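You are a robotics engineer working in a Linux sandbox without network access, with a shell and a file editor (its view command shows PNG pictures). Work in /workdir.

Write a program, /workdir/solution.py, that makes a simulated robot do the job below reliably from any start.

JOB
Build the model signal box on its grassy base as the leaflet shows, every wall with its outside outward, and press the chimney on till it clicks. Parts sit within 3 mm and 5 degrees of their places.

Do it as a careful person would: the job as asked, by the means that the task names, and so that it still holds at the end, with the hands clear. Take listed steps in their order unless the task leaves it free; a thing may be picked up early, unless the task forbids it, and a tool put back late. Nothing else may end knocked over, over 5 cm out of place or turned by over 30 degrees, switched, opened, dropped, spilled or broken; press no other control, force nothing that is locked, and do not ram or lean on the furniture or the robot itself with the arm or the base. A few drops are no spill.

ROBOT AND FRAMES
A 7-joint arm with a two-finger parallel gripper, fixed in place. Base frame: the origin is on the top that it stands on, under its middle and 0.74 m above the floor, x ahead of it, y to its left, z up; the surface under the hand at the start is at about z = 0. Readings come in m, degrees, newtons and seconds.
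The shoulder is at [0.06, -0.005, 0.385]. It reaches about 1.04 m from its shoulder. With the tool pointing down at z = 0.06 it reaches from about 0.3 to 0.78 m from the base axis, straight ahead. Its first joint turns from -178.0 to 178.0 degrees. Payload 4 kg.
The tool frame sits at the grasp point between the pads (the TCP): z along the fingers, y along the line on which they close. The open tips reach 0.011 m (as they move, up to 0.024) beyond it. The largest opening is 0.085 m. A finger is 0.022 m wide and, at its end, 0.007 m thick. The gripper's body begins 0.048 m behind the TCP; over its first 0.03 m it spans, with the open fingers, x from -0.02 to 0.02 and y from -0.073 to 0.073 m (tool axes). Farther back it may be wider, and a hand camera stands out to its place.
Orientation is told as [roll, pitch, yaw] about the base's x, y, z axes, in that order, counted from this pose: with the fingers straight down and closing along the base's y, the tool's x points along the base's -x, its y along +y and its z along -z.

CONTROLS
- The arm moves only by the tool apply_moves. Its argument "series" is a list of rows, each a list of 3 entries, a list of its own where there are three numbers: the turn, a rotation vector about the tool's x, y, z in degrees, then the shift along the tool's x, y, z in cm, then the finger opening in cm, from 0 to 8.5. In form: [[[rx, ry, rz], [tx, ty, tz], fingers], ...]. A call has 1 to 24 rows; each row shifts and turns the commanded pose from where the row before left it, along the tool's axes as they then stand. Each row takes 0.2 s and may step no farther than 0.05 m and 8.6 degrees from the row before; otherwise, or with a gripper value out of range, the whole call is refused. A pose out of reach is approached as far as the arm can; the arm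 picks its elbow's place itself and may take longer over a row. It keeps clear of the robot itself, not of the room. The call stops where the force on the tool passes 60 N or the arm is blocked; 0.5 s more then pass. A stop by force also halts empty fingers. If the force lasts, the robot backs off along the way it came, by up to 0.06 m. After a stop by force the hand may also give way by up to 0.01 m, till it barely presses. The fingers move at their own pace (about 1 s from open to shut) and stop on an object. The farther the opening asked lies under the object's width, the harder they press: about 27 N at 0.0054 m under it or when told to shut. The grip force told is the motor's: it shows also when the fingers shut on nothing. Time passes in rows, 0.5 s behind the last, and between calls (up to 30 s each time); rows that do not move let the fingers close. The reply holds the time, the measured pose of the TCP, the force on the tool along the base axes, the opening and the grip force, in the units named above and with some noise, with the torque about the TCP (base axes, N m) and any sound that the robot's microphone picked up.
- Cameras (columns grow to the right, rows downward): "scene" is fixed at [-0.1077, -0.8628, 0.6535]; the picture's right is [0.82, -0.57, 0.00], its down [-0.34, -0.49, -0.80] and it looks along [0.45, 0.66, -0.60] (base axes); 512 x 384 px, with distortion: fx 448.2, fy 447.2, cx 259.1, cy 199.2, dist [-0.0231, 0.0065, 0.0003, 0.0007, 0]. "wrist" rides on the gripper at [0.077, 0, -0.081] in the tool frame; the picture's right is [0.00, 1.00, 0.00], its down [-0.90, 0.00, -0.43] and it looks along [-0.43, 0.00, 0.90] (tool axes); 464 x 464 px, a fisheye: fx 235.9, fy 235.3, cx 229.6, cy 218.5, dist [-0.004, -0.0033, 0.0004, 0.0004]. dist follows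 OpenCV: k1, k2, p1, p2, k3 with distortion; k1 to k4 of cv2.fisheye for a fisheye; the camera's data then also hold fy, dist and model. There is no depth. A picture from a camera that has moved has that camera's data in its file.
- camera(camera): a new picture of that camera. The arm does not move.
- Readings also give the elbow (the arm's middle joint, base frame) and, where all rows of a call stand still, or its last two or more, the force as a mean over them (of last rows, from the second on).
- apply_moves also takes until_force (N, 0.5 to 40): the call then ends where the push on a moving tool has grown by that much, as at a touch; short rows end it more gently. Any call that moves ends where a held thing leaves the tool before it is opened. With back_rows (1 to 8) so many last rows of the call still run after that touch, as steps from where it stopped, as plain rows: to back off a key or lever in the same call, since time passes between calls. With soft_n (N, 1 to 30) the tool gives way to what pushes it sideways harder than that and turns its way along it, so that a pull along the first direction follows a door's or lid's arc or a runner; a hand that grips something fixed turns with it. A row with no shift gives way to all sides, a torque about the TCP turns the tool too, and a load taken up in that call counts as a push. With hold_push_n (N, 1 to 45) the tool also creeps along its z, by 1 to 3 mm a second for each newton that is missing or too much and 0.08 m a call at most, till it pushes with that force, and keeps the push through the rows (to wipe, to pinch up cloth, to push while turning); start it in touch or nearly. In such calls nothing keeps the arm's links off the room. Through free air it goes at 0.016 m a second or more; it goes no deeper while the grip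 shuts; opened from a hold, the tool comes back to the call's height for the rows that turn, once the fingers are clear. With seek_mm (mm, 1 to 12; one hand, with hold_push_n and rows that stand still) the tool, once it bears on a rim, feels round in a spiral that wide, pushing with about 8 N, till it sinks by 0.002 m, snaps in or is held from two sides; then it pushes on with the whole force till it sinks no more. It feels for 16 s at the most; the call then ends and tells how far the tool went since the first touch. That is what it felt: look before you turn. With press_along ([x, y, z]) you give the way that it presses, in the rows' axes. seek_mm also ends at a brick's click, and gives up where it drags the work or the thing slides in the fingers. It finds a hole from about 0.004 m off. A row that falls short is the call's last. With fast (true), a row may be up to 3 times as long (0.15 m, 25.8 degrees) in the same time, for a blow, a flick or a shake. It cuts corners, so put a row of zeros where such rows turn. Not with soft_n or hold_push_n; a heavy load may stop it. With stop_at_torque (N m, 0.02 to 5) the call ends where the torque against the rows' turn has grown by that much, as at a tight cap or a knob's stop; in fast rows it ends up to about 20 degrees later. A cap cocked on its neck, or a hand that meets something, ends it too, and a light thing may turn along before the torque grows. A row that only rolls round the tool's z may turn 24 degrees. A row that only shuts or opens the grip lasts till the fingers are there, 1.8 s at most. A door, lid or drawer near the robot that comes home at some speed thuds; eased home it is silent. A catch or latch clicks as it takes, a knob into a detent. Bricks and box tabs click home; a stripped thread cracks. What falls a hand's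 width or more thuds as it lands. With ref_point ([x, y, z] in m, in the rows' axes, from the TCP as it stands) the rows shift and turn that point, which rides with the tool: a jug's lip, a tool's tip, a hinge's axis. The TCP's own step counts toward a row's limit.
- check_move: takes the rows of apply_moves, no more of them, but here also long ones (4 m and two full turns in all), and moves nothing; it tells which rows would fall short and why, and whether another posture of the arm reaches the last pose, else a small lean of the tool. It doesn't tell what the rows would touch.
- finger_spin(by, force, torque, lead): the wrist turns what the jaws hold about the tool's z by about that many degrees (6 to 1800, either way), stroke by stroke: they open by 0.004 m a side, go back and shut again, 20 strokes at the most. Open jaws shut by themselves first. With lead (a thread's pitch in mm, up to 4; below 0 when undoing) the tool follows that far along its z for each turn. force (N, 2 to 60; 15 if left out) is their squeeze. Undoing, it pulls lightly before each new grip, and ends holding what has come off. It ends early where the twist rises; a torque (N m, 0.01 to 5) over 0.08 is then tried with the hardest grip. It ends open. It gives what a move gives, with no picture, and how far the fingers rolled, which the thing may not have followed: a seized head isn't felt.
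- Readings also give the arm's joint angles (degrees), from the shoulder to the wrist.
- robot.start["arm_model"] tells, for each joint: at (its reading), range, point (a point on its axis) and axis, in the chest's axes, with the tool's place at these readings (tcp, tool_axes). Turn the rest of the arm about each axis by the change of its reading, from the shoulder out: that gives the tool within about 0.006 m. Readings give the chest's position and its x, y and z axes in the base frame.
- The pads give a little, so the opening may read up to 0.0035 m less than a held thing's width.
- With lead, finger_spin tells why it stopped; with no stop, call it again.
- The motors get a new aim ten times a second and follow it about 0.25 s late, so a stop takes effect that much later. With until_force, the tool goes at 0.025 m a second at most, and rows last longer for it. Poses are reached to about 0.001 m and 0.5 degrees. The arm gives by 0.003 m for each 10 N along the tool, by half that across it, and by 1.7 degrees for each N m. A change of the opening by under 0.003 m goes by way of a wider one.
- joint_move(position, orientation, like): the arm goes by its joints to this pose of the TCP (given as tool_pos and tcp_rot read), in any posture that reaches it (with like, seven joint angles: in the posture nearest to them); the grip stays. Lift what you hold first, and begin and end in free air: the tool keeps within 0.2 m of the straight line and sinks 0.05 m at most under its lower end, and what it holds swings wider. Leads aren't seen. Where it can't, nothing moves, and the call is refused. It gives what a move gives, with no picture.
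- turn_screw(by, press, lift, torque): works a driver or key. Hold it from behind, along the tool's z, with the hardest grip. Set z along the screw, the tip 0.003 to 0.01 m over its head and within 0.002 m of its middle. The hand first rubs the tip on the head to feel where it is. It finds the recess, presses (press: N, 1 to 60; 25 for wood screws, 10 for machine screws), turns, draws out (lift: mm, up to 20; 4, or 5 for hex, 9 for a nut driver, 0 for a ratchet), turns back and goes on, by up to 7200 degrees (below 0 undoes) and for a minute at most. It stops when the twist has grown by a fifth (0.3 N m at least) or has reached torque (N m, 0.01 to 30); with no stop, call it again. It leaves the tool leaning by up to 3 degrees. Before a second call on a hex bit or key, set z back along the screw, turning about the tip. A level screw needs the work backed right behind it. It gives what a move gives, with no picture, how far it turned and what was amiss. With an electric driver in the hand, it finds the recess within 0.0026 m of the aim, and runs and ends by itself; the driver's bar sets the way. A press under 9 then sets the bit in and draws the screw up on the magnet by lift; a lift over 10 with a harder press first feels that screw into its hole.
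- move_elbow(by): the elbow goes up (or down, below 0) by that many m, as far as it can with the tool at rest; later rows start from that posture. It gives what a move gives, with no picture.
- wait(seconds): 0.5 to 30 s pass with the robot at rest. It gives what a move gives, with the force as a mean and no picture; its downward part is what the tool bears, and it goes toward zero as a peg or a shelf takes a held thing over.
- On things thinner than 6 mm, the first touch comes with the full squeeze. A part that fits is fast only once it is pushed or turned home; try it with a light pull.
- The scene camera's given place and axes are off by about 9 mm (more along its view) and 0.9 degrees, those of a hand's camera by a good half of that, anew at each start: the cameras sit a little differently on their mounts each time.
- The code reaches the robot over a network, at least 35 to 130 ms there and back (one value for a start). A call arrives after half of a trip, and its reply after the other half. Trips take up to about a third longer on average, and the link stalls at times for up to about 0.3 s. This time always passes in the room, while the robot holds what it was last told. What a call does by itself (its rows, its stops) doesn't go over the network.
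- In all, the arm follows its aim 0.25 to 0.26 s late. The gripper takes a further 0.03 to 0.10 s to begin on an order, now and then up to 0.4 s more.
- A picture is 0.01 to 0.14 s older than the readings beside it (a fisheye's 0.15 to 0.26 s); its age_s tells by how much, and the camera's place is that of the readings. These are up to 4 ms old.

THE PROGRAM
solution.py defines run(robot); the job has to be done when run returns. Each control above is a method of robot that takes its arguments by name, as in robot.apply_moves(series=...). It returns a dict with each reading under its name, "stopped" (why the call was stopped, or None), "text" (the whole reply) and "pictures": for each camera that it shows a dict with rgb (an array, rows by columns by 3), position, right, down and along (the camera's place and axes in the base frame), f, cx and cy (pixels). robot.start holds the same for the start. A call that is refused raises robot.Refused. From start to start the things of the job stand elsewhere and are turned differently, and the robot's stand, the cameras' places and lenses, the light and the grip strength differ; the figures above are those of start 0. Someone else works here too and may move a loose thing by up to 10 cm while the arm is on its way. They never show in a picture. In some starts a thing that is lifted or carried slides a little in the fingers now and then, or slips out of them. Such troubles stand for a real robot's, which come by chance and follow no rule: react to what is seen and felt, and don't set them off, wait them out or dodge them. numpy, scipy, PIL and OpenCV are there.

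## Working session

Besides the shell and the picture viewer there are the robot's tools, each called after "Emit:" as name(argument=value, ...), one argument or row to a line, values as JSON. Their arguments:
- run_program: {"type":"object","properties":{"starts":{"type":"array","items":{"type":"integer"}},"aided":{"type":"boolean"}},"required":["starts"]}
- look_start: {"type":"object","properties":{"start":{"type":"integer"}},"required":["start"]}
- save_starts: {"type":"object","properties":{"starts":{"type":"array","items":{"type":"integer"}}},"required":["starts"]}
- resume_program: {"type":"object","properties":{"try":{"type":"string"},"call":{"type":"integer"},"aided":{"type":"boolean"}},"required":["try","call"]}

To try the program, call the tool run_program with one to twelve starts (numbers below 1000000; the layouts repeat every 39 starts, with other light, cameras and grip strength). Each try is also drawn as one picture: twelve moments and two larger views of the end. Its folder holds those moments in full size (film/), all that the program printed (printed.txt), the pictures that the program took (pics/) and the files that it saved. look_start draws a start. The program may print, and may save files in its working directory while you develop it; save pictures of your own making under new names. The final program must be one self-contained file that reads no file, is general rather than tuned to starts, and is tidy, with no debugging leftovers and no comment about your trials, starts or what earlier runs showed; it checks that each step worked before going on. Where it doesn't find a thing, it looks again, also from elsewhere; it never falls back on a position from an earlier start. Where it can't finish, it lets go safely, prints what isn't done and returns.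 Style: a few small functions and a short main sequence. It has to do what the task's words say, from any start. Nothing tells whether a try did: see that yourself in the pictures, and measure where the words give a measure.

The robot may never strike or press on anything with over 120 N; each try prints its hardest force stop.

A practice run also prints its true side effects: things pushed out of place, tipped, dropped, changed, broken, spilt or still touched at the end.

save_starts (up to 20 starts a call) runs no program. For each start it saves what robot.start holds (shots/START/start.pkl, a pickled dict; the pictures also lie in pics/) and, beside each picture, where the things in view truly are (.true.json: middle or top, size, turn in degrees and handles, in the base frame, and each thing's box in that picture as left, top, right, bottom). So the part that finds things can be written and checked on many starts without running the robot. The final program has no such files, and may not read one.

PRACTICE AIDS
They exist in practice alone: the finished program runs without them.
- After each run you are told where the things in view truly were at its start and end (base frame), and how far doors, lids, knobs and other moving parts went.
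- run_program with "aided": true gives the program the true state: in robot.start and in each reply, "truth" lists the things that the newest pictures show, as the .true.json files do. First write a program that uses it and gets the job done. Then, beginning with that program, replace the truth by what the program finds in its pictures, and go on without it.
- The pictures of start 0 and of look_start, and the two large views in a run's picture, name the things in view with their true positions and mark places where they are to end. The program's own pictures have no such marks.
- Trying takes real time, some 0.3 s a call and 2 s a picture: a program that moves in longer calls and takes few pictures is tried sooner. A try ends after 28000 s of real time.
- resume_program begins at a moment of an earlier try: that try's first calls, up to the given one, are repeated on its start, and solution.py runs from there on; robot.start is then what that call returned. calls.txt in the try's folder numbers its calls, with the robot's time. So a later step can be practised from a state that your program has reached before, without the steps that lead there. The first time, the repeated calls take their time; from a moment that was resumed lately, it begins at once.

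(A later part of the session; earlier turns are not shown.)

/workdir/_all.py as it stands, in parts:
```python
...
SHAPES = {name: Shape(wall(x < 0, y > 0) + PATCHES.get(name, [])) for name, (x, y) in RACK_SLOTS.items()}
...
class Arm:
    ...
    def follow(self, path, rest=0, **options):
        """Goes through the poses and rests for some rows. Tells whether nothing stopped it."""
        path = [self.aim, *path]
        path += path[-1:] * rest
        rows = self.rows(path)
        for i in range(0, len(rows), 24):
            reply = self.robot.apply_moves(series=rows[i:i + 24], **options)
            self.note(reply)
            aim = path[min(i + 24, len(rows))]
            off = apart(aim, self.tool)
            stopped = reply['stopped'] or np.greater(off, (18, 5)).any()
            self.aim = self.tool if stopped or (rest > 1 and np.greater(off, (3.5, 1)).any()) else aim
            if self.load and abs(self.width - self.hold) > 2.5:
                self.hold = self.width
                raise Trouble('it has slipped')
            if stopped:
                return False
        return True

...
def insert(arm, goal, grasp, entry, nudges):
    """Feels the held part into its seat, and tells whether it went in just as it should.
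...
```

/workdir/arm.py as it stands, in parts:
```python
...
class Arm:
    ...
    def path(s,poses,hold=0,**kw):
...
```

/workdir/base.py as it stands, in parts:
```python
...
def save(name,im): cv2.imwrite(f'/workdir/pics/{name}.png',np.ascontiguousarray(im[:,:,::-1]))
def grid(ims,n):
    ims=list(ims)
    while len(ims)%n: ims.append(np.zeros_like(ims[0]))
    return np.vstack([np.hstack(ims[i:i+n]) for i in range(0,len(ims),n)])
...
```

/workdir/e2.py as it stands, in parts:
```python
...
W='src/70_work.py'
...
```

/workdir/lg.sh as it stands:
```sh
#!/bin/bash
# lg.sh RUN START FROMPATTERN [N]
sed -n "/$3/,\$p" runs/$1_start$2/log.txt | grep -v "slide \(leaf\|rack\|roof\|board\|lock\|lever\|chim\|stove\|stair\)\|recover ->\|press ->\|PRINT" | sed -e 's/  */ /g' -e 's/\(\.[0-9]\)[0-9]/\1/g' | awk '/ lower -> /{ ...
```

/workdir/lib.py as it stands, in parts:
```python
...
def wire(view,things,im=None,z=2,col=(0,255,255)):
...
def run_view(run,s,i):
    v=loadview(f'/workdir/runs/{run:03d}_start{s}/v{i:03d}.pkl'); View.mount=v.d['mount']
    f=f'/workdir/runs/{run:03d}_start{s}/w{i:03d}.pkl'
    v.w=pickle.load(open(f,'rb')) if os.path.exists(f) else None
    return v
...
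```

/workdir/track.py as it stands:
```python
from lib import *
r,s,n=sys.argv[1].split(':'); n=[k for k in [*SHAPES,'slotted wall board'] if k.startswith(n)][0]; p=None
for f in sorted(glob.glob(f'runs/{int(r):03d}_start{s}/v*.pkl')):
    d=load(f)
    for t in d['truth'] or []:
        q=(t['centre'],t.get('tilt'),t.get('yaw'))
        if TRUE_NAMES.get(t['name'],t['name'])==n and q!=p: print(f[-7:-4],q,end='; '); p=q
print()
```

```bash
cd /workdir && F='oriented\|slide base\|slide floor\|plan .* None'; ./lg.sh 028 61 "SABOTAGE stair" 22 | grep -v "$F" | cut -c1-150; echo; ./lg.sh 028 61 "SABOTAGE plain long" 70 | grep -v "$F" | cut -c1-190 | head -34; python track.py 28:61:stair
```

```text
[86 v24] SABOTAGE staircase [ 244. -211. 182.]
[87 v24] put staircase True TROUBLE it has slipped
[107 v30] search staircase -> S(c1.2 e0.3 [ 257.7 -238.6 16.4 4.0 -98.8 -146.1])
[114 v32] settle staircase -> S(c1.0 e0.2 [ 275.0 -221.7 37.1 118.0 -25.6 -121.8])
[114 v32] search staircase -> S(c1.3 e0.2 [ 255.9 -225.7 47.2 -16.0 -151.0 -4.1])
[132 v38] search staircase -> S(c1.9 e0.3 [ 258.6 -240.2 16.9 6.3 -98.3 -145.4])
[132 v38] search staircase -> S(c1.9 e0.3 [ 258.6 -240.2 16.9 6.3 -98.3 -145.4])
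[139 v40] settle staircase -> S(c1.2 e0.2 [ 269.6 -229.1 38.9 -115.3 35.4 130.5])
[157 v46] search staircase -> None
[163 v47] unwind -> None
[178 v52] search staircase -> S(c0.8 e0.2 [ 270.8 -225.1 38.4 122.3 -26.2 -123.7])
[178 v52] search staircase -> S(c0.9 e0.2 [ 253.2 -239.9 17.6 5.5 -131.0 -117.2])
[186 v54] settle staircase -> S(c1.3 e0.2 [ 253.3 -241.4 17.1 -0.7 -100.6 -148.6])

[971 v257] SABOTAGE plain long wall [385. 150. 152.]
[972 v257] put plain long wall True TROUBLE it has slipped
[999 v265] search plain long wall -> S(c3.0 e0.5 [ 371.1 219.3 12.3 -8.7 -127.3 118.8])
[1007 v267] settle plain long wall -> S(c3.3 e0.5 [ 371.5 219.7 8.5 -8.6 -123.0 123.1 ])
[1007 v267] plan plain long wall 2 -> Move(grasp [-18. -18.7 28. -90. -0. -0. ] w56.0 o68.0 r68.0 lean 0/0 goal [354. 455.7 2.5 -87.7 -23.5 23.5])
[1011 v268] judged -> S(c3.3 e0.4 [ 371.6 219.6 12.3 -9.1 -127.2 118.6])
[1021 v268] pick plain long wall TROUBLE the fingers missed it
[1044 v274] unwind -> None
[1052 v276] settle plain long wall -> S(c3.2 e0.5 [365.9 168.4 8.4 -85.7 4.0 -4.1 ])
[1052 v276] plan plain long wall 2 -> Move(grasp [-22.1 -20.6 28. -89.6 9.4 -9.4] w56.0 o68.0 r68.0 lean 13/12 goal [124.2 466. 2.5 -80.9 -46.7 46.7])
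[1056 v277] judged -> S(c3.2 e0.4 [ 370.9 224.2 12.5 -5.7 -129.0 119.9])
[1067 v277] pick plain long wall TROUBLE the fingers missed it
[1096 v285] settle plain long wall -> S(c3.2 e0.4 [ 370.6 227.6 12.1 1.4 -130.7 122.7])
[1103 v287] plan plain long wall 2 -> Move(grasp [ -9.9 -19.8 28. 6.5 -124.1 -124.1] w56.0 o68.0 r68.0 lean 6/6 goal [ 326. 504.2 2.5 -29.5 110.4 -110.4 ])
[1108 v288] judged -> S(c3.2 e0.4 [ 371.0 228.0 12.3 0.9 -130.6 122.2])
[1115 v288] pick plain long wall TROUBLE the fingers missed it
[1143 v296] settle plain long wall -> S(c3.1 e0.3 [ 370.5 233.8 11.8 5.1 -129.0 122.7])
[1143 v296] search plain long wall -> S(c3.2 e0.3 [371.3 175.9 8.6 -86.2 0.6 1.2])
[1161 v302] search leaflet -> S(c1.4 e0.3 [529. 57.9 0. 0. 0. -89.3])
[1161 v302] search plain long wall -> S(c3.1 e0.5 [ 369.9 232.1 12.1 1.6 -130.8 122.8])
[1169 v304] settle plain long wall -> S(c3.2 e0.4 [ 370.5 231.9 12.3 2.1 -131.1 122.7])
[1187 v310] search plain long wall -> S(c2.8 e0.4 [370.1 177.0 9.4 -81.8 5.6 4.4])
[1194 v312] settle plain long wall -> S(c3.2 e0.4 [371.2 176.5 8.6 -86.2 0.6 1.1])
[1201 v314] plan plain long wall 2 -> Move(grasp [ -3.9 -19.8 28. 6.5 -124.1 -124.1] w56.0 o63.0 r68.0 lean 6/6 goal [ 326. 504.2 2.5 -29.5 110.4 -110.4 ])
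[1206 v315] judged -> S(c3.2 e0.4 [ 371.2 232.6 12.3 1.2 -130.8 122.3])
[1216 v315] pick plain long wall TROUBLE the fingers missed it
[1216 v315] GIVEN UP plain long wall dev cap
[1216 v315] ===== 4 build_in brick door wall time 2476.1 cpu 1216
[1220 v316] plan brick door wall 0 -> Move(grasp [ -0. 0. 52.4 0. 180. 0. ] w5.0 o17.0 r17.0 lean 13/0 goal [ 247.6 -182.6 18. 0. 0. 1.9])
[1224 v317] settle_wall brick door wall -> S(c1.6 e0.6 [362.2 137.9 6.2 11.4 -10.7 -84.6])
[1233 v317] pick brick door wall -> None
[1235 v317] SABOTAGE brick door wall [364. 71. 136.]
[1236 v317] put brick door wall True TROUBLE it has slipped
[1256 v323] search full rack -> S(c2.2 e0.5 [276.9 206.7 0. 0. 0. -85.4])
000 ([0.072, -0.508, 0.031], 0, -24.0); 025 ([0.257, -0.215, 0.03], 39, -178.0); 336 ([0.257, -0.218, 0.027], 52, -178.0); 356 ([0.26, -0.223, 0.032], 19, -179.0); 
```

```bash
cd /workdir; grep -n "slide roof\|slide base\|fit_snugly roof\|put roof\|slide floor" runs/028_start54/log.txt | sed -e 's/  */ /g' | tail -32 | cut -c1-110; python track.py 28:54:base;  python track.py 28:54:roof; python - <<'EOF'
import sys; sys.path.insert(0,'/workdir')
from lib import *
ims=[]
for i in 314,324:
    v=run_view(28,54,i); W=run_view(28,54,i+1).d['world']; ims.append(wire(v,[(SHAPES['roof'],W['roof'])],z=1.25))
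v=run_view(28,61,267); W=run_view(28,61,268).d['world']; ims.append(wire(v,[(SHAPES[k],W[k]) for k in ('plain long wall','rack')],z=1.25))
v=run_view(28,69,266); W=v.d['world']; ims.append(wire(v,[(SHAPES[k],W[k]) for k in ('chimney','leaflet','room')],z=1.25))
save('a',grid(ims,2))
EOF
```

```text
374:[1042 v179] slide base -> ([304.27 32.96 0. -0. -0. -96.72], 0.74)
377:[1042 v179] slide roof -> ([ 504.1 -228.52 0. -0. -0. -90.71], 0.74)
392:[1076 v187] slide floor -> ([304.68 32.48 73.89 0.02 -0.05 -96.83], 0.69)
407:[1124 v196] slide base -> ([304.41 33. 0. -0. -0. -96.81], 0.76)
410:[1124 v196] slide roof -> ([ 504.16 -228.55 -0.13 0.31 -0.08 -90.85], 0.75)
422:[1156 v202] slide floor -> ([303.92 32.78 73.89 0.02 -0.05 -96.94], 0.60)
435:[1210 v211] slide base -> ([304.23 32.74 0. -0. -0. -96.88], 0.75)
438:[1210 v211] slide roof -> ([ 504.13 -228.62 0. 0. 0. -90.8 ], 0.74)
466:[1305 v223] slide floor -> ([304.39 31.94 73.89 0.02 -0.05 -97.11], 0.58)
480:[1366 v232] slide base -> ([304.14 32.93 0. -0. -0. -96.8 ], 0.71)
483:[1366 v232] slide roof -> ([ 503.9 -228.56 0. 0. 0. -90.78], 0.71)
502:[1436 v242] slide floor -> ([304.93 31.98 73.89 0.02 -0.05 -96.76], 0.67)
515:[1501 v252] slide base -> ([304.24 33.35 0. -0. -0. -96.78], 0.75)
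518:[1501 v252] slide roof -> ([ 504.13 -228.51 0. 0. 0. -90.77], 0.68)
546:[1608 v265] slide floor -> ([304.42 32.3 73.89 0.02 -0.05 -97.05], 0.72)
560:[1667 v274] slide base -> ([304.33 32.7 0. -0. -0. -96.85], 0.77)
563:[1667 v274] slide roof -> ([ 504.07 -228.9 0. 0. 0. -90.82], 0.70)
582:[1739 v284] slide floor -> ([304.55 32.46 73.89 0.02 -0.05 -97.38], 0.58)
595:[1779 v287] put roof True TROUBLE it has slipped
597:[1799 v293] slide base -> ([304.26 32.73 0. -0. -0. -96.73], 0.69)
600:[1799 v293] slide roof -> ([ 504.21 -181.08 0.26 0.36 -0.12 -91.25], 0.20)
609:[1820 v297] slide floor -> ([305.17 32.24 73.89 0.02 -0.05 -97.02], 0.54)
612:[1838 v297] put roof True -> True
613:[1839 v298] fit_snugly roof -> S(c3.03 e0.71 [306.03 32.18 123.98 0.07 -0.14 -96.99])
624:[1874 v306] slide base -> ([304.42 32.77 0. -0. -0. -96.77], 0.74)
650:[1953 v314] slide roof -> ([306.3 32.13 123.98 0.07 -0.14 -96.55], 0.55)
665:[2121 v320] slide base -> ([304.26 33.04 0. -0. -0. -96.74], 0.75)
677:[2157 v324] slide roof -> ([307.06 32.04 123.98 0.07 -0.14 -96.29], 0.52)
692:[2272 v330] slide base -> ([304.16 32.38 0. -0. -0. -96.91], 0.70)
704:[2311 v334] slide roof -> ([307.3 31.89 123.98 0.07 -0.14 -96.23], 0.48)
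719:[2447 v340] slide base -> ([304.32 32.61 0. -0. -0. -96.77], 0.66)
731:[2479 v344] slide roof -> ([308.49 31.61 123.98 0.07 -0.14 -96.58], 0.40)
000 ([0.313, 0.068, 0.04], 0, -94.0); 141 ([0.308, 0.069, 0.04], 0, -97.0); 
000 ([0.504, -0.229, 0.024], 0, -91.0); 288 ([0.487, -0.228, 0.027], 5, -89.0); 297 ([0.357, -0.05, 0.241], 1, -58.0); 298 ([0.306, 0.033, 0.148], 0, -97.0); 310 ([0.302, 0.033, 0.148], 0, -97.0); 345 ([0.302, 0.032, 0.148], 0, -97.0); 
```

View /workdir/pics/a.png

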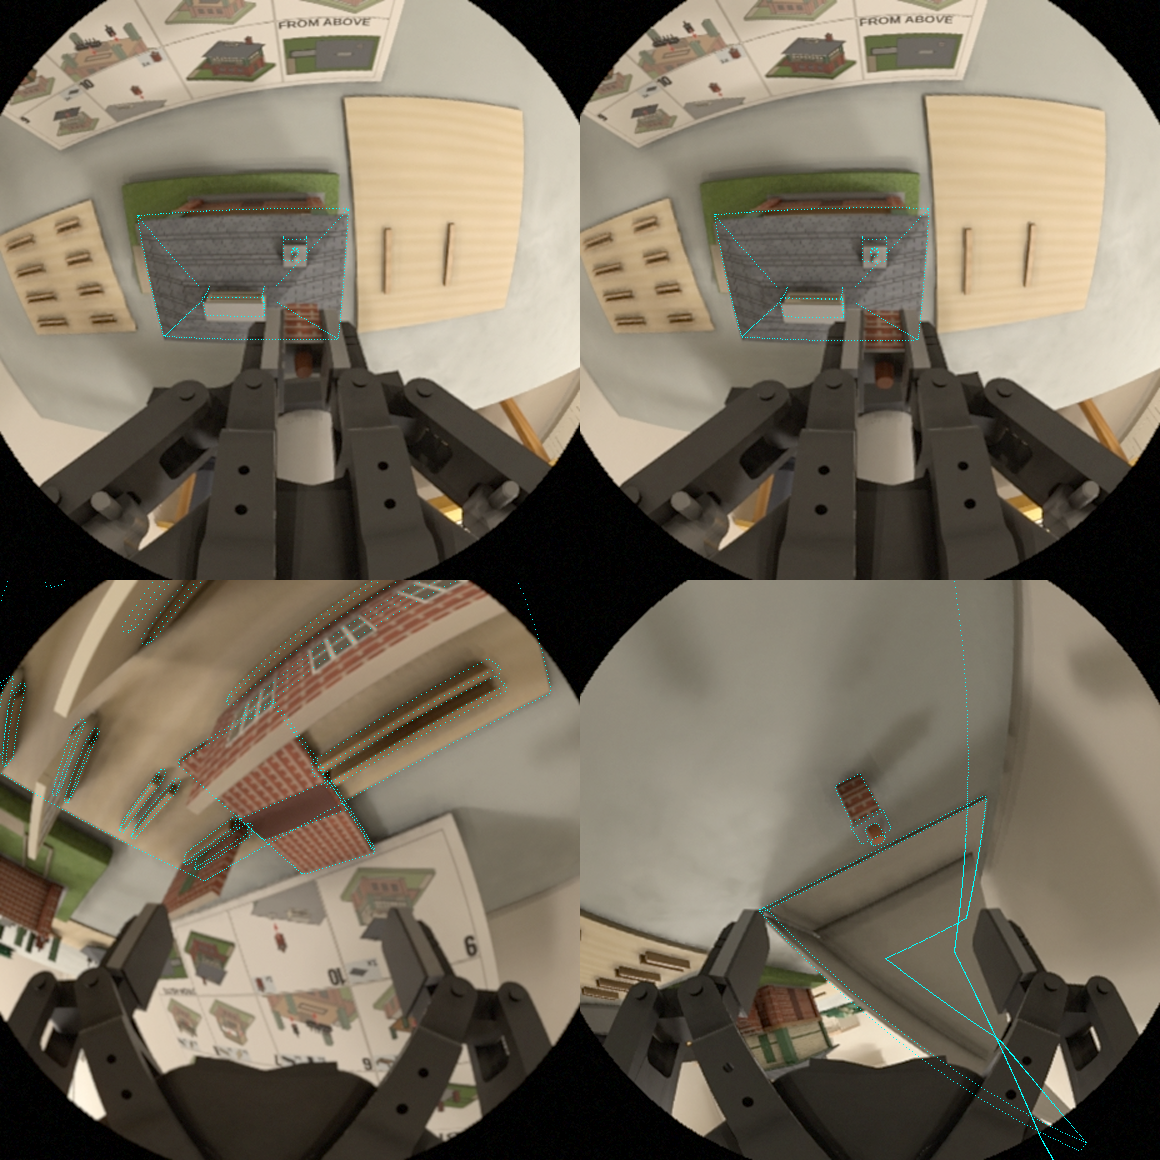

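```bash
cd /workdir && for c in $(seq 1882 1911); do grep "^$c " runs/028_start54/replies.txt | sed -e 's/torque: [^|]*|//; s/joint angles[^|]*|//; s/gripper_force[^|]*|//; s/apply_moves//; s/time[^|]*|//' | cut -c1-230 | head -1; done | sed -n '5,22p'; python track.py 28:54:floor
```

```text
1886  {'series': (2, [-1.69, -0.61, 12.41], 2.8)} ->  tool_pos: [0.4281, 0.009, 0.0606] | tcp_rot: [0.0, 8.4, 166.3] | ft_force: [-0.3, 0.1, 1.0] |  gripper_width: 0.0278 |      
1887  {'series': (2, [-0.49, -0.68, 0.35], 2.8)} ->  tool_pos: [0.4274, 0.0106, 0.0609] | tcp_rot: [0.0, 8.5, 166.3] | ft_force: [0.0, -0.2, -0.4] |  gripper_width: 0.0278 |      
1888  {'series': (2, [0.36, 0.5, 0.56], 2.8)} ->  tool_pos: [0.4289, 0.0087, 0.0597] | tcp_rot: [-0.2, 8.0, 165.7] | ft_force: [-0.6, -0.4, -0.4] |  gripper_width: 0.0278 |      
1889  {'series': (2, [-0.73, -0.47, -0.39], 2.8)} ->  tool_pos: [0.4285, 0.0101, 0.0603] | tcp_rot: [-0.2, 8.0, 165.8] | ft_force: [-0.1, 0.0, 0.7] |  gripper_width: 0.0278 |      
1890  {'series': (2, [-0.34, 0.29, 0.02], 2.8)} ->  tool_pos: [0.4269, 0.0096, 0.0604] | tcp_rot: [-0.2, 8.0, 165.8] | ft_force: [-0.7, 0.2, 0.0] |  gripper_width: 0.0278 |      
1891  {'series': (2, [0.42, -0.19, 0.17], 2.8)} ->  tool_pos: [0.4284, 0.0099, 0.0603] | tcp_rot: [-0.2, 8.0, 165.7] | ft_force: [-0.2, 0.6, 0.5] |  gripper_width: 0.0278 |      
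1892  {'series': (9, [-4.98, 0.26, 31.74], 2.8), 'until_force': 5} ->  tool_pos: [0.4269, 0.0104, 0.029] | tcp_rot: [0.0, 7.7, 165.9] | ft_force: [1.4, -0.2, 1.5] |  gripper_width: 0.0278 |      
1893  {'series': (2, [0.95, 0.39, 0.96], 2.8)} ->  tool_pos: [0.4278, 0.0102, 0.0276] | tcp_rot: [0.3, 8.3, 165.9] | ft_force: [3.1, -0.3, 0.8] |  gripper_width: 0.0278 |      
1894  {'series': (1, [0.0, 0.0, -0.0], 0.6)} ->  tool_pos: [0.428, 0.0104, 0.0277] | tcp_rot: [0.1, 8.4, 165.9] | ft_force: [3.0, 0.1, 0.7] | mean force: [2.42, 0.32, 0.94] |  gripper_width: 0.0155 |      
1895  {'series': (8, [5.91, 0.0, -39.56], 0.6), 'until_force': 12} ->  tool_pos: [0.4275, 0.0094, 0.0687] | tcp_rot: [0.1, 8.5, 165.9] | ft_force: [-0.7, 0.4, 0.8] |  gripper_width: 0.0155 |      
1896 check_move {'series': (13, [313.78, 363.04, -14.03], 0.6)} -> every row is in reach
1897  {'series': (15, [313.78, 363.04, -14.03], 0.6)} ->  tool_pos: [0.3379, -0.4365, 0.1131] | tcp_rot: [-0.1, 6.4, 89.8] | ft_force: [0.4, 0.4, 0.0] | mean force: [-0.01, -0.2, -0.2] |  gripper_width: 0.0155 |      
1898  {'series': (2, [0.33, -2.06, 0.05], 0.6)} ->  tool_pos: [0.3408, -0.4364, 0.1128] | tcp_rot: [-0.1, 6.3, 89.9] | ft_force: [0.5, -0.2, 0.9] |  gripper_width: 0.0155 |      
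1899  {'series': (8, [-6.15, 0.0, 56.6], 0.6), 'until_force': 5} ->  tool_pos: [0.3406, -0.438, 0.0551] | tcp_rot: [-0.1, 6.3, 89.9] | ft_force: [-0.7, 0.3, -0.7] |  gripper_width: 0.0155 |      
1900  {'series': (2, [-1.0, 0.64, -1.17], 0.6)} ->  tool_pos: [0.3399, -0.4367, 0.0568] | tcp_rot: [-0.1, 6.4, 89.9] | ft_force: [-0.4, 0.2, -0.6] |  gripper_width: 0.0155 |      
1901  {'series': (17, [-2.7, 0.0, 24.85], 0.6), 'until_force': 3} ->  tool_pos: [0.3391, -0.4357, 0.0305] | tcp_rot: [-0.1, 6.4, 89.9] | ft_force: [0.5, -0.2, -0.7] |  gripper_width: 0.0155 |      
1902  {'series': (2, [1.2, -0.86, -0.53], 0.6)} ->  tool_pos: [0.3408, -0.4365, 0.0306] | tcp_rot: [-0.1, 6.3, 89.9] | ft_force: [-0.3, -0.2, 0.1] |  gripper_width: 0.0155 |      
1903  {'series': (2, [0.44, 0.84, -0.51], 0.6)} ->  tool_pos: [0.3399, -0.4376, 0.0317] | tcp_rot: [-0.1, 6.3, 89.9] | ft_force: [0.5, 0.2, 0.0] |  gripper_width: 0.0155 |      
000 ([0.273, -0.179, 0.041], 0, -95.0); 134 ([0.338, -0.015, 0.105], 6, -92.0); 141 ([0.292, -0.026, 0.107], 5, -129.0); 142 ([0.291, -0.027, 0.107], 5, -129.0); 151 ([0.301, -0.069, 0.196], 1, -95.0); 152 ([0.301, -0.069, 0.247], 1, -95.0); 153 ([0.315, 0.117, 0.196], 1, -97.0); 154 ([0.315, 0.117, 0.248], 1, -97.0); 155 ([0.44, -0.144, 0.313], 6, 108.0); 156 ([0.353, -0.534, 0.31], 5, 68.0); 157 ([0.053, -0.429, 0.31], 6, 38.0); 158 ([0.256, -0.288, 0.311], 6, 73.0); 159 ([0.456, 0.1, 0.312], 6, 143.0); 160 ([0.325, 0.309, 0.315], 6, 178.0); 161 ([0.315, 0.117, 0.193], 0, -97.0); 162 ([0.315, 0.117, 0.242], 1, -97.0); 163 ([0.445, 0.004, 0.31], 6, -120.0); 164 ([0.51, -0.374, 0.313], 6, -160.0); 165 ([0.203, -0.381, 0.311], 6, 170.0); 166 ([0.331, -0.185, 0.314], 6, -155.0); 167 ([0.373, 0.224, 0.315], 6, -85.0); 168 ([0.188, 0.366, 0.314], 6, -50.0); 169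 ([0.357, -0.054, 0.196], 0, -57.0); 170 ([0.305, 0.033, 0.102], 0, -97.0); 188 ([0.304, 0.032, 0.102], 0, -97.0); 224 ([0.305, 0.032, 0.102], 0, -97.0); 266 ([0.304, 0.032, 0.102], 0, -97.0); 285 ([0.304, 0.033, 0.102], 0, -97.0); 
```

```bash
cd /workdir && wc -l src/*.py && cat build.sh && cat dev_common.py && cat src/70_work.py
```

```text
  132 src/10_geom.py
  136 src/20_models.py
   56 src/30_view.py
  138 src/32_colour.py
   70 src/35_edges.py
  170 src/37_find.py
  194 src/50_arm.py
  258 src/60_plan.py
  453 src/70_work.py
 1607 total
#!/bin/bash
# build.sh [dev files]: solution.py from src/
cd /workdir; cat src/*.py "$@" > solution.py; python -m pyflakes solution.py 2>/dev/null; python -c "compile(open('solution.py').read(),'s','exec')"


import pickle, time, traceback, sys
np.set_printoptions(suppress=True,linewidth=250,precision=2)
CALLS=[0]; LAST={}
def short(x):
    if isinstance(x,Sighting): return f'S(c{x.colours:.2f} e{x.edges:.2f} {untwist(x.pose)})'
    if isinstance(x,Move): return f'Move(grasp {untwist(x.grasp)} w{x.width} o{x.opening} r{x.release} lean {lean(x.start@x.grasp):.0f}/{lean(x.goal@x.grasp):.0f} goal {untwist(x.goal)})'
    if isinstance(x,np.ndarray) and x.shape==(4,4): return str(untwist(x))
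    if isinstance(x,(float,np.floating)): return f'{x:.2f}'
    if isinstance(x,tuple): return '('+', '.join(map(short,x))+')'
    if isinstance(x,Shape): return [k for k,S in SHAPES.items() if S is x][0]
    if isinstance(x,list): return f'[{len(x)}]'
    return str(x)
def log(*a):
    print(f'[{CALLS[0]} v{LAST.get("view")}]',*map(short,a),file=open('log.txt','a'))
class Counted:
    def __init__(self,robot): self._r=robot
    def __getattr__(self,k):
        a=getattr(self._r,k)
        if k in('start','Refused'): return a
        def f(**kw):
            CALLS[0]+=1; r=a(**kw); LAST['time']=r.get('time',LAST.get('time'))
            if 'would fall short' in r: log('SHORT',r['would fall short'][:90])
            if r.get('heard'): log('HEARD',r['heard'])
            if r.get('stopped') and 'as much as was asked' not in str(r['stopped']): log('STOPPED',r['stopped'])
            with open('replies.txt','a') as o: o.write(f'{CALLS[0]} {k} '+str({q:(v if q!='series' else (len(v),np.round(np.sum([x[1] for x in v],0)*10,2).tolist(),v[-1][2])) for q,v in kw.items()})+' -> '+re.sub(r'(elbow|chest|joints allow)[^|]*\|?','',str(r.get('text')).replace('\n',' | '))[:700]+'\n')
            return r
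        return f
import re
_count=itertools.count(); SEEN={}
def look(self):
    r=self.robot.camera(camera='wrist'); p=r['pictures']['wrist']
    v=View(p,self.tool,round(max(self.width,0)),self.load); v.number=LAST['view']=next(_count); b=LAST['bench']
    q={k:x for k,x in p.items() if k!='rgb'}; q['png']=cv2.imencode('.png',p['rgb'])[1]
    pickle.dump(dict(picture=q,tool=self.tool,opening=round(max(self.width,0)),load=[(short(S),T) for S,T in self.load],mount=View.mount,truth=r.get('truth'),time=LAST.get('time'),world=dict(b.world),built=list(b.built),carrier=dict(b.carrier)),open(f'v{v.number:03d}.pkl','wb'))
    return v
Arm.look=look
def traced(name,show,owner=None):
    f=getattr(owner,name) if owner else globals()[name]
    def g(*a,**k):
        try: r=f(*a,**k)
        except Trouble as e: log(name,*[a[i] for i in show],'TROUBLE',e); raise
        if sys._getframe(1).f_code.co_name not in('oriented','merit','settle','<genexpr>','<listcomp>','judged','settle_big','settle_wall','search','plan','handy') or name=='lower' or (name=='plan' and sys._getframe(1).f_code.co_name=='<genexpr>'): log(name,*[a[i] for i in show],'->',r)
        return r
    setattr(owner,name,g) if owner else globals().__setitem__(name,g)
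for n,show in dict(search=[0],settle=[0],settle_wall=[0],judged=[],slide=[0],calibrate=[],plan=[1,2],lower=[],press=[],pick=[1],put=[1,2],seated=[1],fit_snugly=[1],recover=[],redirected=[1],room_corner=[]).items(): traced(n,show)
_persist=persist
def persist(step,bench,name):
    pickle.dump(dict(world=bench.world,built=bench.built,carrier=bench.carrier,mount=View.mount,aim=bench.arm.aim,opening=bench.arm.opening,calls=CALLS[0]),open(f'c{len(bench.built):02d}.pkl','wb'))
    log('=====',len(bench.built),step.__name__,name,'time',LAST.get('time'),'cpu',round(time.process_time()))
    _persist(step,bench,name)
traced('unwind',[],Arm); traced('make_room',[1]); traced('rescue',[1]); traced('drag',[1,2]); traced('handy',[1]); traced('oriented',[0])
_init=Bench.__init__
def __init(self,robot): LAST['bench']=self; _init(self,robot)
Bench.__init__=__init
_print=print
def print(*a,**k):
    if 'file' not in k: log('PRINT',*a)
    _print(*a,**k)
    if 'file' not in k:
        SEEN[a[0]]=SEEN.get(a[0],0)+1
        if SEEN[a[0]]==4: raise Trouble('dev cap')
_run=run
def run(robot):
    robot=Counted(robot)
    try: _run(robot)
    except Exception: traceback.print_exc(file=open('log.txt','a')); print('CRASH',repr(sys.exc_info()[1]))
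    log('===== end time',LAST.get('time'),'cpu',round(time.process_time())); LAST['bench'].arm.look()


# ---------------------------------------------------------------- keeping track of things

SURVEY = (-10, 400), (-50, 600), (-80, 420), (-45, 340), (25, 400), (60, 400)
LOOSE = 'base', 'leaflet', 'rack', 'floor', 'roof', 'board', 'staircase', 'locking frame', 'lever frame', 'chimney', 'stove'


class Bench:
    """The arm, the poses of the things that are known, which thing carries which, the parts that are in place,
    and the strays, which have fallen or had to be searched for."""

    def __init__(self, robot):
        self.arm, self.world, self.carrier, self.built = Arm(robot), {'stand': np.eye(4)}, {}, []
        self.held, self.move, self.failed, self.missed, self.strays = None, None, [], [], set()

    def things(self, *without):
        return things(self.world, *without)

    def left(self):
        return [name for name in PLACES if name not in self.built]

    def middle(self, name):
        return moved(self.world[name], SHAPES[name].middle[None])[0]

    def riders(self, name):
        return [rider for other, under in self.carrier.items() if under == name for rider in (other, *self.riders(other))]

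    def update(self, name, T):
        """Notes a new pose. What stands on the thing goes along."""
        for rider in self.riders(name):
            self.world[rider] = T @ inv(self.world[name]) @ self.world[rider]
        self.world[name] = T

    def forget(self, name):
        self.world.pop(name, None)
        self.carrier.pop(name, None)

    def look_at(self, point, distance, earlier=(), face=(0, 0, 0)):
        """A picture of a point, from near the hand but away from the earlier views, and if need be with a face in sight."""
        def cost(T):
            eye = moved(T, View.mount[None, :3, 3])[0]
            spacing = min([110] + [norm(eye - view.camera[:3, 3]) for view in earlier])
            facing = np.clip(unit(eye - point) @ face, -.5, .6)
            return abs(polar(T)[3] - polar(self.arm.aim)[3]) / 3 - 2 * spacing - 400 * abs(facing) - 100 * (facing > .4)

        self.arm.opening, obstacles = 85, self.things() + self.missed
        self.arm.travel(viewpoint(point, distance, obstacles, cost), obstacles)
        return self.arm.look()

    def look_round(self, turn):
        """Pictures of the whole table from above, from other places at each turn."""
        views = []
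        for bearing, radius in SURVEY:
            tool = from_polar(bearing + (0, -12, 10)[turn % 3], radius, 245, (90, 130, 240)[turn % 3], 0, 0)
            self.arm.travel(tool, self.things() + self.missed)
            views.append(self.arm.look())
        return views

    def stays(self, name, views, least=.35):
        """Whether a thing is still about where it was; its pose is then refined."""
        T, edges = slide(SHAPES[name], self.world[name], views, self.things(name), (3, 2, 1.5, 1.5))
        if edges > least:
            self.update(name, T)
        return edges > least

    def seek(self, name, views, shunned=()):
        """Searches these views for a thing and tells whether it was found. A doubtful find does where none is known."""
        others = self.things(name, *self.riders(name))
        walls = [self.middle(wall) for wall in RACK_SLOTS if wall in self.world and name in set(RACK_SLOTS) - {wall}]
        found = search('full rack' if name == 'rack' else name, views, others, [*shunned, *walls])
        if found and (convincing(found) or name not in self.world or (self.riders(name) and found.colours > .7)):
            self.update(name, found.pose)
            self.strays |= {name} & set(RACK_SLOTS)
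            return True
        return False


def take_stock(bench, views):
    """Searches these views for the things that are not known yet, or that are no longer where they were."""
    world = bench.world
    for name in LOOSE:
        if name in bench.built or name == bench.held:
            continue
        new = name not in world
        if new or slide(SHAPES[name], world[name], views, bench.things(name))[1] < .3:
            bench.seek(name, views)
        if new and name == 'rack' and name in world:
            world.update({wall: world[name] @ pose((x, y, 6)) for wall, (x, y) in RACK_SLOTS.items()})
            bench.carrier.update(dict.fromkeys(RACK_SLOTS, name))
        if new and name == 'board' and {'board', 'floor'} < set(world):
            world[name] = min((world[name] @ pose(z=turn) for turn in (0, 180)),
                              key=lambda T: norm((T @ pose((-45, -48, 0)) - world['floor'])[:2, 3]))


def survey(bench, turn):
    """Finds the room and the base, and sets the camera's mount on the base. Gives the views from above."""
    views, close = bench.look_round(turn), []
    bench.world['room'] = room_corner(views, bench.things())
    if not (bench.seek('base', views) and bench.seek('leaflet', views)):
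        raise Trouble('it is not to be seen')
    while len(close) < 4:
        close.append(bench.look_at(bench.world['base'][:3, 3] + (0, 0, 50), 200, close))
    bench.world['base'], edges = calibrate(SHAPES['base'], bench.world['base'], close + views, bench.things('base'))
    if edges < .5 or any(slide(SHAPES['base'], bench.world['base'], [view], bench.things('base'), [1.5], .1)[1] < .35 for view in close):
        raise Trouble('the views of it disagree')
    bench.forget('leaflet')
    return views


def get_ready(bench):
    """Surveys the table, anew if that fails, and finds the things on it."""
    mount = View.mount
    for turn in range(5):
        bench.world, View.mount = {'stand': np.eye(4)}, mount
        try:
            return take_stock(bench, survey(bench, turn))
        except Trouble as trouble:
            print(f'base: {trouble}')
    raise Trouble('the base is not to be seen clearly')


def fit_snugly(bench, name, views):
    """The sighting of a part that can only shift a little in its seat."""
    T, others = bench.world[name], bench.things(name)
    return sighting(*fit_edges(SHAPES[name], T, views, others, (1, 1, .2, .5, .2, .7)), evidence_near(name, T, views, others))


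def sight(bench, name, views, was):
    """Refines a part's pose from close views. Tells whether it is there. One that was felt into its seat is trusted to sit."""
    T, others = bench.world[name], bench.things(name)
    doubt = name in RACK_SLOTS and (name in bench.strays or not stands(name, T))
    if stands(name, T):
        found = max((settle_wall(name, P, views, others) for P in flips(name, T)[:4 if doubt else 1]), key=lambda s: s.colours + 3 * s.edges)
    else:
        found = settle(name, T, views, others)
    if bench.carrier.get(name) == PLACES[name][0] and in_place(bench.world, name):
        snug = fit_snugly(bench, name, views)
        if snug.edges > max(.3, .8 * found.edges) and snug.colours > max(.6, .7 * found.colours):
            bench.world[name] = snug.pose
            return True
    there = found.edges > .4 and found.colours > .7 or found.edges > .5 and found.colours > 0 and name in RACK_SLOTS
    if there:
        bench.world[name] = oriented(name, found.pose, was, views, others) if doubt else found.pose
    return there


def inspect(bench, name, was):
    """Close views of a part, and whether they show it. After trouble, or for a wall that is not upright, it takes two."""
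    T, views = bench.world[name], []
    plain = not bench.failed and (T[2, 2] > .96 or name not in RACK_SLOTS)
    for decisive in plain, True:
        views.append(bench.look_at(bench.middle(name), 130 + SHAPES[name].radius / 2, views, -T[:3, 1] * stands(name, T)))
        if decisive and sight(bench, name, views, was):
            return views, True
    return views, False


def locate(bench, name):
    """Makes sure of a part's pose with close views, and gives these. Where it isn't, the search goes farther and farther."""
    refuted, was = [], bench.world.get(name, np.eye(4))
    for turn in range(6):
        views, there = inspect(bench, name, was) if name in bench.world else ([], False)
        if there:
            bench.missed = []
            return views
        if views:
            refuted.append(bench.middle(name))
            bench.missed = bench.missed or [(SHAPES[name], bench.world[name])]
        carrier = bench.carrier.get(name)
        if turn % 2 == 0 and views and (not carrier or bench.stays(carrier, views, .25)) and bench.seek(name, views):
            bench.carrier.pop(name, None)
            continue
        views = bench.look_round(turn)
        take_stock(bench, views)
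        if not carrier or norm(bench.middle(name) - refuted[-1]) < 3:
            bench.forget(name)
            bench.seek(name, views, refuted[1:])
    raise Trouble('it is nowhere to be seen')


# ---------------------------------------------------------------- handling parts

HOVER = 58 + SLIDE
NUDGES = (0, 0), (0, 0), (.8, 0), (-.8, 0), (0, .8), (0, -.8), (1.5, 0), (-1.5, 0), (0, 1.5), (0, -1.5)
RACK_NUDGES = [(0, y) for y in (0, 1.2, -1.2, 2.4, -2.4, 3.6, -3.6)]


def pick(bench, name, move, views):
    """Takes a part as the move says, and lifts it."""
    arm, others = bench.arm, bench.things(name)
    tool, arm.opening = move.start @ move.grasp, float(move.opening)
    arm.travel(pose(way_out(tool) * 45) @ tool, bench.things())
    views = [*views, arm.look()]
    found = (settle_wall(name, move.start, views, others) if stands(name, move.start)
             else judged(move.start, evidence_near(name, move.start, views, others), others))
    if found.edges < .35 or np.greater(apart(found.pose, move.start), (8, 10)).any():
        raise Trouble('it is not where it was')
    bench.world[name], tool = found.pose, found.pose @ move.grasp
    arm.creep(pose(way_out(tool) * 32) @ tool, within=.7)
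    if arm.feel(tool[:3, 3] - arm.tool[:3, 3], 5, 4):
        raise Trouble('the fingers met something')
    arm.creep(tool, within=.6)
    arm.grip(move.width - 10)
    if not -min(4, move.width / 2) < arm.width - move.width < 2.5:
        arm.grip(move.opening)
        raise Trouble('the fingers missed it')
    grasp = move.grasp @ twist(untwist(inv(tool) @ arm.tool) * (1, 0, 1, 0, 1, 0))
    arm.load, bench.held, bench.move = [(SHAPES[name], inv(grasp))], name, move._replace(start=found.pose, grasp=grasp)
    bench.forget(name)
    if arm.feel((0, 0, 40), 12, 5):
        raise Trouble('it does not lift')


def lookouts(move, aside):
    """Tool poses from which the camera sees the goal of a held part."""
    at = move.goal[:3, 3]
    for height in HOVER, HOVER + 50:
        tools = [pose(at + (0, 0, height), z=turn) @ pose(-at) @ move.goal @ move.grasp for turn in (0, 40, -40, 80, -80)]
        yield next(filter(reachable, np.array(tools) @ pose((-aside, 0, 0))), tools[0])


def approach(bench, name, host):
    """Carries the held part towards its goal, and makes sure of the pose of the thing that is to take it."""
    seat = inv(bench.world[host]) @ bench.move.goal
    for turn in range(4):
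        views = []
        for tool in lookouts(bench.move, 100 if SHAPES[name].radius > 80 else 0):
            bench.arm.travel(tool, bench.things())
            views.append(bench.arm.look())
            if bench.stays(host, views, .25 if host == 'rack' else .35):
                bench.move = bench.move._replace(goal=bench.world[host] @ seat)
                return
        if host in bench.built and (turn == 2 or bench.stays('base', views)):
            bench.built.remove(host)
            raise Trouble(f'the {host} is not as it was')
        if turn or not bench.seek('rack' if host == 'rack' else 'base', views):
            take_stock(bench, bench.look_round(turn))
        bench.move = redirected(bench.world, name, bench.move, [bench.world[host] @ seat])
    raise Trouble(f'the {host} is not to be seen clearly')


def lower(arm, goal, grasp, entry):
    """Lowers the held part towards its goal till it touches. Gives the height that is left, if it has not slid."""
    seat, shape = goal @ grasp, arm.load[0][0]
    corners = moved(goal, shape.corners)
    foot = moved(inv(seat), corners[corners[:, 2] < corners[:, 2].min() + 1]).mean(0)
    height = arm.tool[2, 3] - seat[2, 3]
    for low, step, force in (entry + SLIDE + 2, 8, 5), (entry + 3, 1.5, 3), (entry - 4, 1, 4), (SLIDE + 2, 4, 6), (3, 1.5, 4), (-4 if entry else -30, 1, 4):
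        if low < height - .5:
            if height > entry:
                arm.creep(raised(seat, height), foot, .35 if step < 2 else 1)
            if arm.feel((0, 0, low - height), force, step):
                return arm.tool[2, 3] - seat[2, 3]
            height = low
    raise Trouble('there is nothing under it')


def insert(arm, goal, grasp, entry, nudges):
    """Feels the held part into its seat, and tells whether it went in just as it should.
    As it may have slid in the fingers, a touch beside the seat tells the rim's height."""
    def again(x, y, height):
        arm.follow(line(arm.aim, raised(arm.aim, height + 3 - (arm.tool - goal @ grasp)[2, 3])))
        return lower(arm, pose(x * np.cross(goal[:3, 1], (0, 0, 1)) + y * goal[:3, 1]) @ goal, grasp, entry)

    first, inside = lower(arm, goal, grasp, entry), entry / 3 if entry < 20 else SLIDE + 2
    if first < inside:
        return abs(first) < 1.5
    if entry < 20:
        rim = again(4, 4, first + entry)
        inside = max(entry / 3, max(rim, first) - entry / 2)
    elif first > entry - 3:
        rim = first
    else:
        raise Trouble('it jams')
    if not any(again(x, y, max(rim, first)) < inside for x, y in nudges):
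        raise Trouble('it does not go in')
    return False


def press(arm, till_click):
    """Pushes the held part home."""
    for force in (8, 14, 20, 28) if till_click else (7,):
        arm.feel((0, 0, -8), force)
        if not till_click or 'snap' in arm.heard or 'click' in arm.heard:
            return
    raise Trouble('it does not click')


def put(bench, name, final):
    """Takes the held part to its goal, which is its place or a stopover, and lets go there. Tells whether it felt just right."""
    arm = bench.arm
    host, _, entry = PLACES[name] if final else ('rack', None, 9) if stands(name, bench.move.goal) else (None, None, 0)
    if host:
        approach(bench, name, host)
    goal, grasp, arm.heard = bench.move.goal, bench.move.grasp, ''
    if np.greater(apart(arm.aim, raised(goal @ grasp, HOVER)), (8, 3)).any():
        arm.travel(raised(goal @ grasp, HOVER), bench.things())
    smooth = host and insert(arm, goal, grasp, entry, NUDGES if final else RACK_NUDGES)
    if host:
        press(arm, final and name == 'chimney')
        bench.carrier[name] = host
    else:
        lower(arm, goal, grasp, entry)
    bench.world[name] = goal
    arm.grip(bench.move.release)
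    bench.held = None
    arm.follow(line(arm.aim, raised(arm.aim, 30), 8) + [raised(arm.aim, 60)], rest=2)
    return smooth


def seated(bench, name):
    """Whether a picture from where the hand is shows the part just as it should sit."""
    snug = fit_snugly(bench, name, [bench.arm.look()])
    if convincing(snug) and snug.edges > .48:
        bench.world[name] = snug.pose
        return in_place(bench.world, name)
    return False


def in_place(world, name):
    middle = pose(SHAPES[name].middle)
    return any(np.less(apart(world[name] @ middle, T @ middle), (2, 3 + 5 * (name == 'stove'))).all()
               for T in alike(name, place(world, name)))


def recover(bench, turn):
    """After trouble: backs off, looks round, and sets a part down if it is still in the hand."""
    arm, name, move = bench.arm, bench.held, bench.move
    load, arm.load = arm.load, []
    arm.follow([], rest=6)
    T = arm.tool @ inv(move.grasp) if name else None
    arm.load, arm.hold = load if arm.width > arm.opening + 1.5 else [], arm.width
    if arm.feel((0, 0, 40), 10, 10):
        withdraw(arm)
    if name and not arm.load:
        bench.held, bench.world[name] = None, raised(T, move.start[2, 3] - T[2, 3])
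        bench.strays.add(name)
    if turn > 2 or not bench.held:
        take_stock(bench, bench.look_round(turn))
    if bench.held:
        ways = [stances(name, like)[0] for like in (move.start, move.goal)[::-1 if move.width == 5 else 1]]
        bench.move = redirected(bench.world, name, move, [wait for way in ways for wait in stopovers({**bench.world, name: T}, name, way)])
        put(bench, name, False)


def carry(bench, name, move, views, final):
    """Makes a move with a part. Tells whether it surely sits in its place after that."""
    bench.failed.append(move.start @ move.grasp)
    pick(bench, name, move, views)
    smooth = put(bench, name, final)
    if not final:
        bench.failed = []
    return final and smooth and seated(bench, name)


def set_aside(bench, name):
    """Moves a part that is not handy to the bare table, if it can, while the house is still low."""
    world = bench.world
    if name not in world or not handy(world, name):
        views = locate(bench, name)
        ways = [] if handy(world, name) else [rests(name)[0], stances(name, world[name])[0]]
        move = next((move for way in ways
                     for move in moves(name, world[name], stopovers(world, name, way), things(world, name), 62, bench.failed)), None)
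        if move:
            carry(bench, name, move, views, False)
    return True


def drag(bench, name, goal, path):
    """Slides a fallen wall along, with the fingertips on its face."""
    arm = bench.arm
    arm.opening = 0
    bench.failed.append(path[0])
    arm.travel(raised(path[0], 10), bench.things())
    if arm.feel((0, 0, -25), 2, 2):
        arm.follow(list(raised(path, arm.aim[2, 3] - path[0][2, 3])), hold_push_n=3.5, press_along=(-path[0][2, :3]).tolist())
        bench.world[name] = goal
    arm.feel((0, 0, 40), 10, 10, rest=2)


def make_room(bench, name):
    """Gives the fingers room at a part: drags it away if it is a wall, or else moves a loose neighbour farther off."""
    world, tries = bench.world, len(bench.failed)
    for goal, path in itertools.islice(drags(world, name), tries // 2, 3) if name in RACK_SLOTS else ():
        return drag(bench, name, goal, path)
    for other in neighbours(world, name, bench.left()):
        views = locate(bench, other)
        waits = [T for T in stopovers(world, other, stances(other, world[other])[0]) if distance(world, other, T, name) > 25]
        for move in moves(other, world[other], waits, things(world, other), 62, bench.failed):
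            return carry(bench, other, move, views, False)
    raise Trouble('there is no way to take it')


def build_in(bench, name):
    """Makes one move with a part. Tells whether it is in its place now, or has to wait for the part that takes it."""
    host = PLACES[name][0]
    if host not in ['base', *bench.built]:
        return True
    views = locate(bench, name)
    if not in_place(bench.world, name):
        for other in neighbours(bench.world, name, bench.left()) if name in bench.strays else ():
            if not sight(bench, other, views, bench.world[other]):
                locate(bench, other)
        plans = ((stops, plan(bench.world, name, stops, bench.failed)) for stops in range(4))
        stops, move = next((pair for pair in plans if pair[1]), (4, None))
        move = move or name in RACK_SLOTS and rescue(bench.world, name, bench.failed)
        if not (carry(bench, name, move, views, not stops) if move else make_room(bench, name)):
            return False
    bench.carrier[name], bench.failed = host, []
    bench.built.append(name)
    return True


def persist(step, bench, name):
    """Repeats a step with a part till it is done, and starts over after trouble."""
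    trouble = None
    for turn in range(24):
        try:
            if trouble:
                recover(bench, turn)
            trouble = None
            if step(bench, name):
                return
        except Trouble as error:
            trouble = error
            print(f'{name}: {trouble}')
    raise Trouble(f'the {name} keeps failing')


def withdraw(arm):
    """Lets go of whatever is held, at the first touch below it, and lifts the hand clear."""
    if arm.load:
        arm.load = []
        arm.feel((0, 0, -arm.tool[2, 3]), 4, 3)
        arm.grip(arm.width + 10)
    arm.feel((0, 0, 100), 10, 20)


def run(robot):
    bench = Bench(robot)
    try:
        get_ready(bench)
        for name in 'stove', 'lever frame', 'chimney':
            persist(set_aside, bench, name)
        for _ in range(3 * len(PLACES)):
            if bench.left():
                persist(build_in, bench, bench.left()[0])
    except (Trouble, robot.Refused) as trouble:
        print(f'Stopped: {trouble}')
    withdraw(bench.arm)
    if bench.left():
        print('Not in place:', ', '.join(bench.left()))
```

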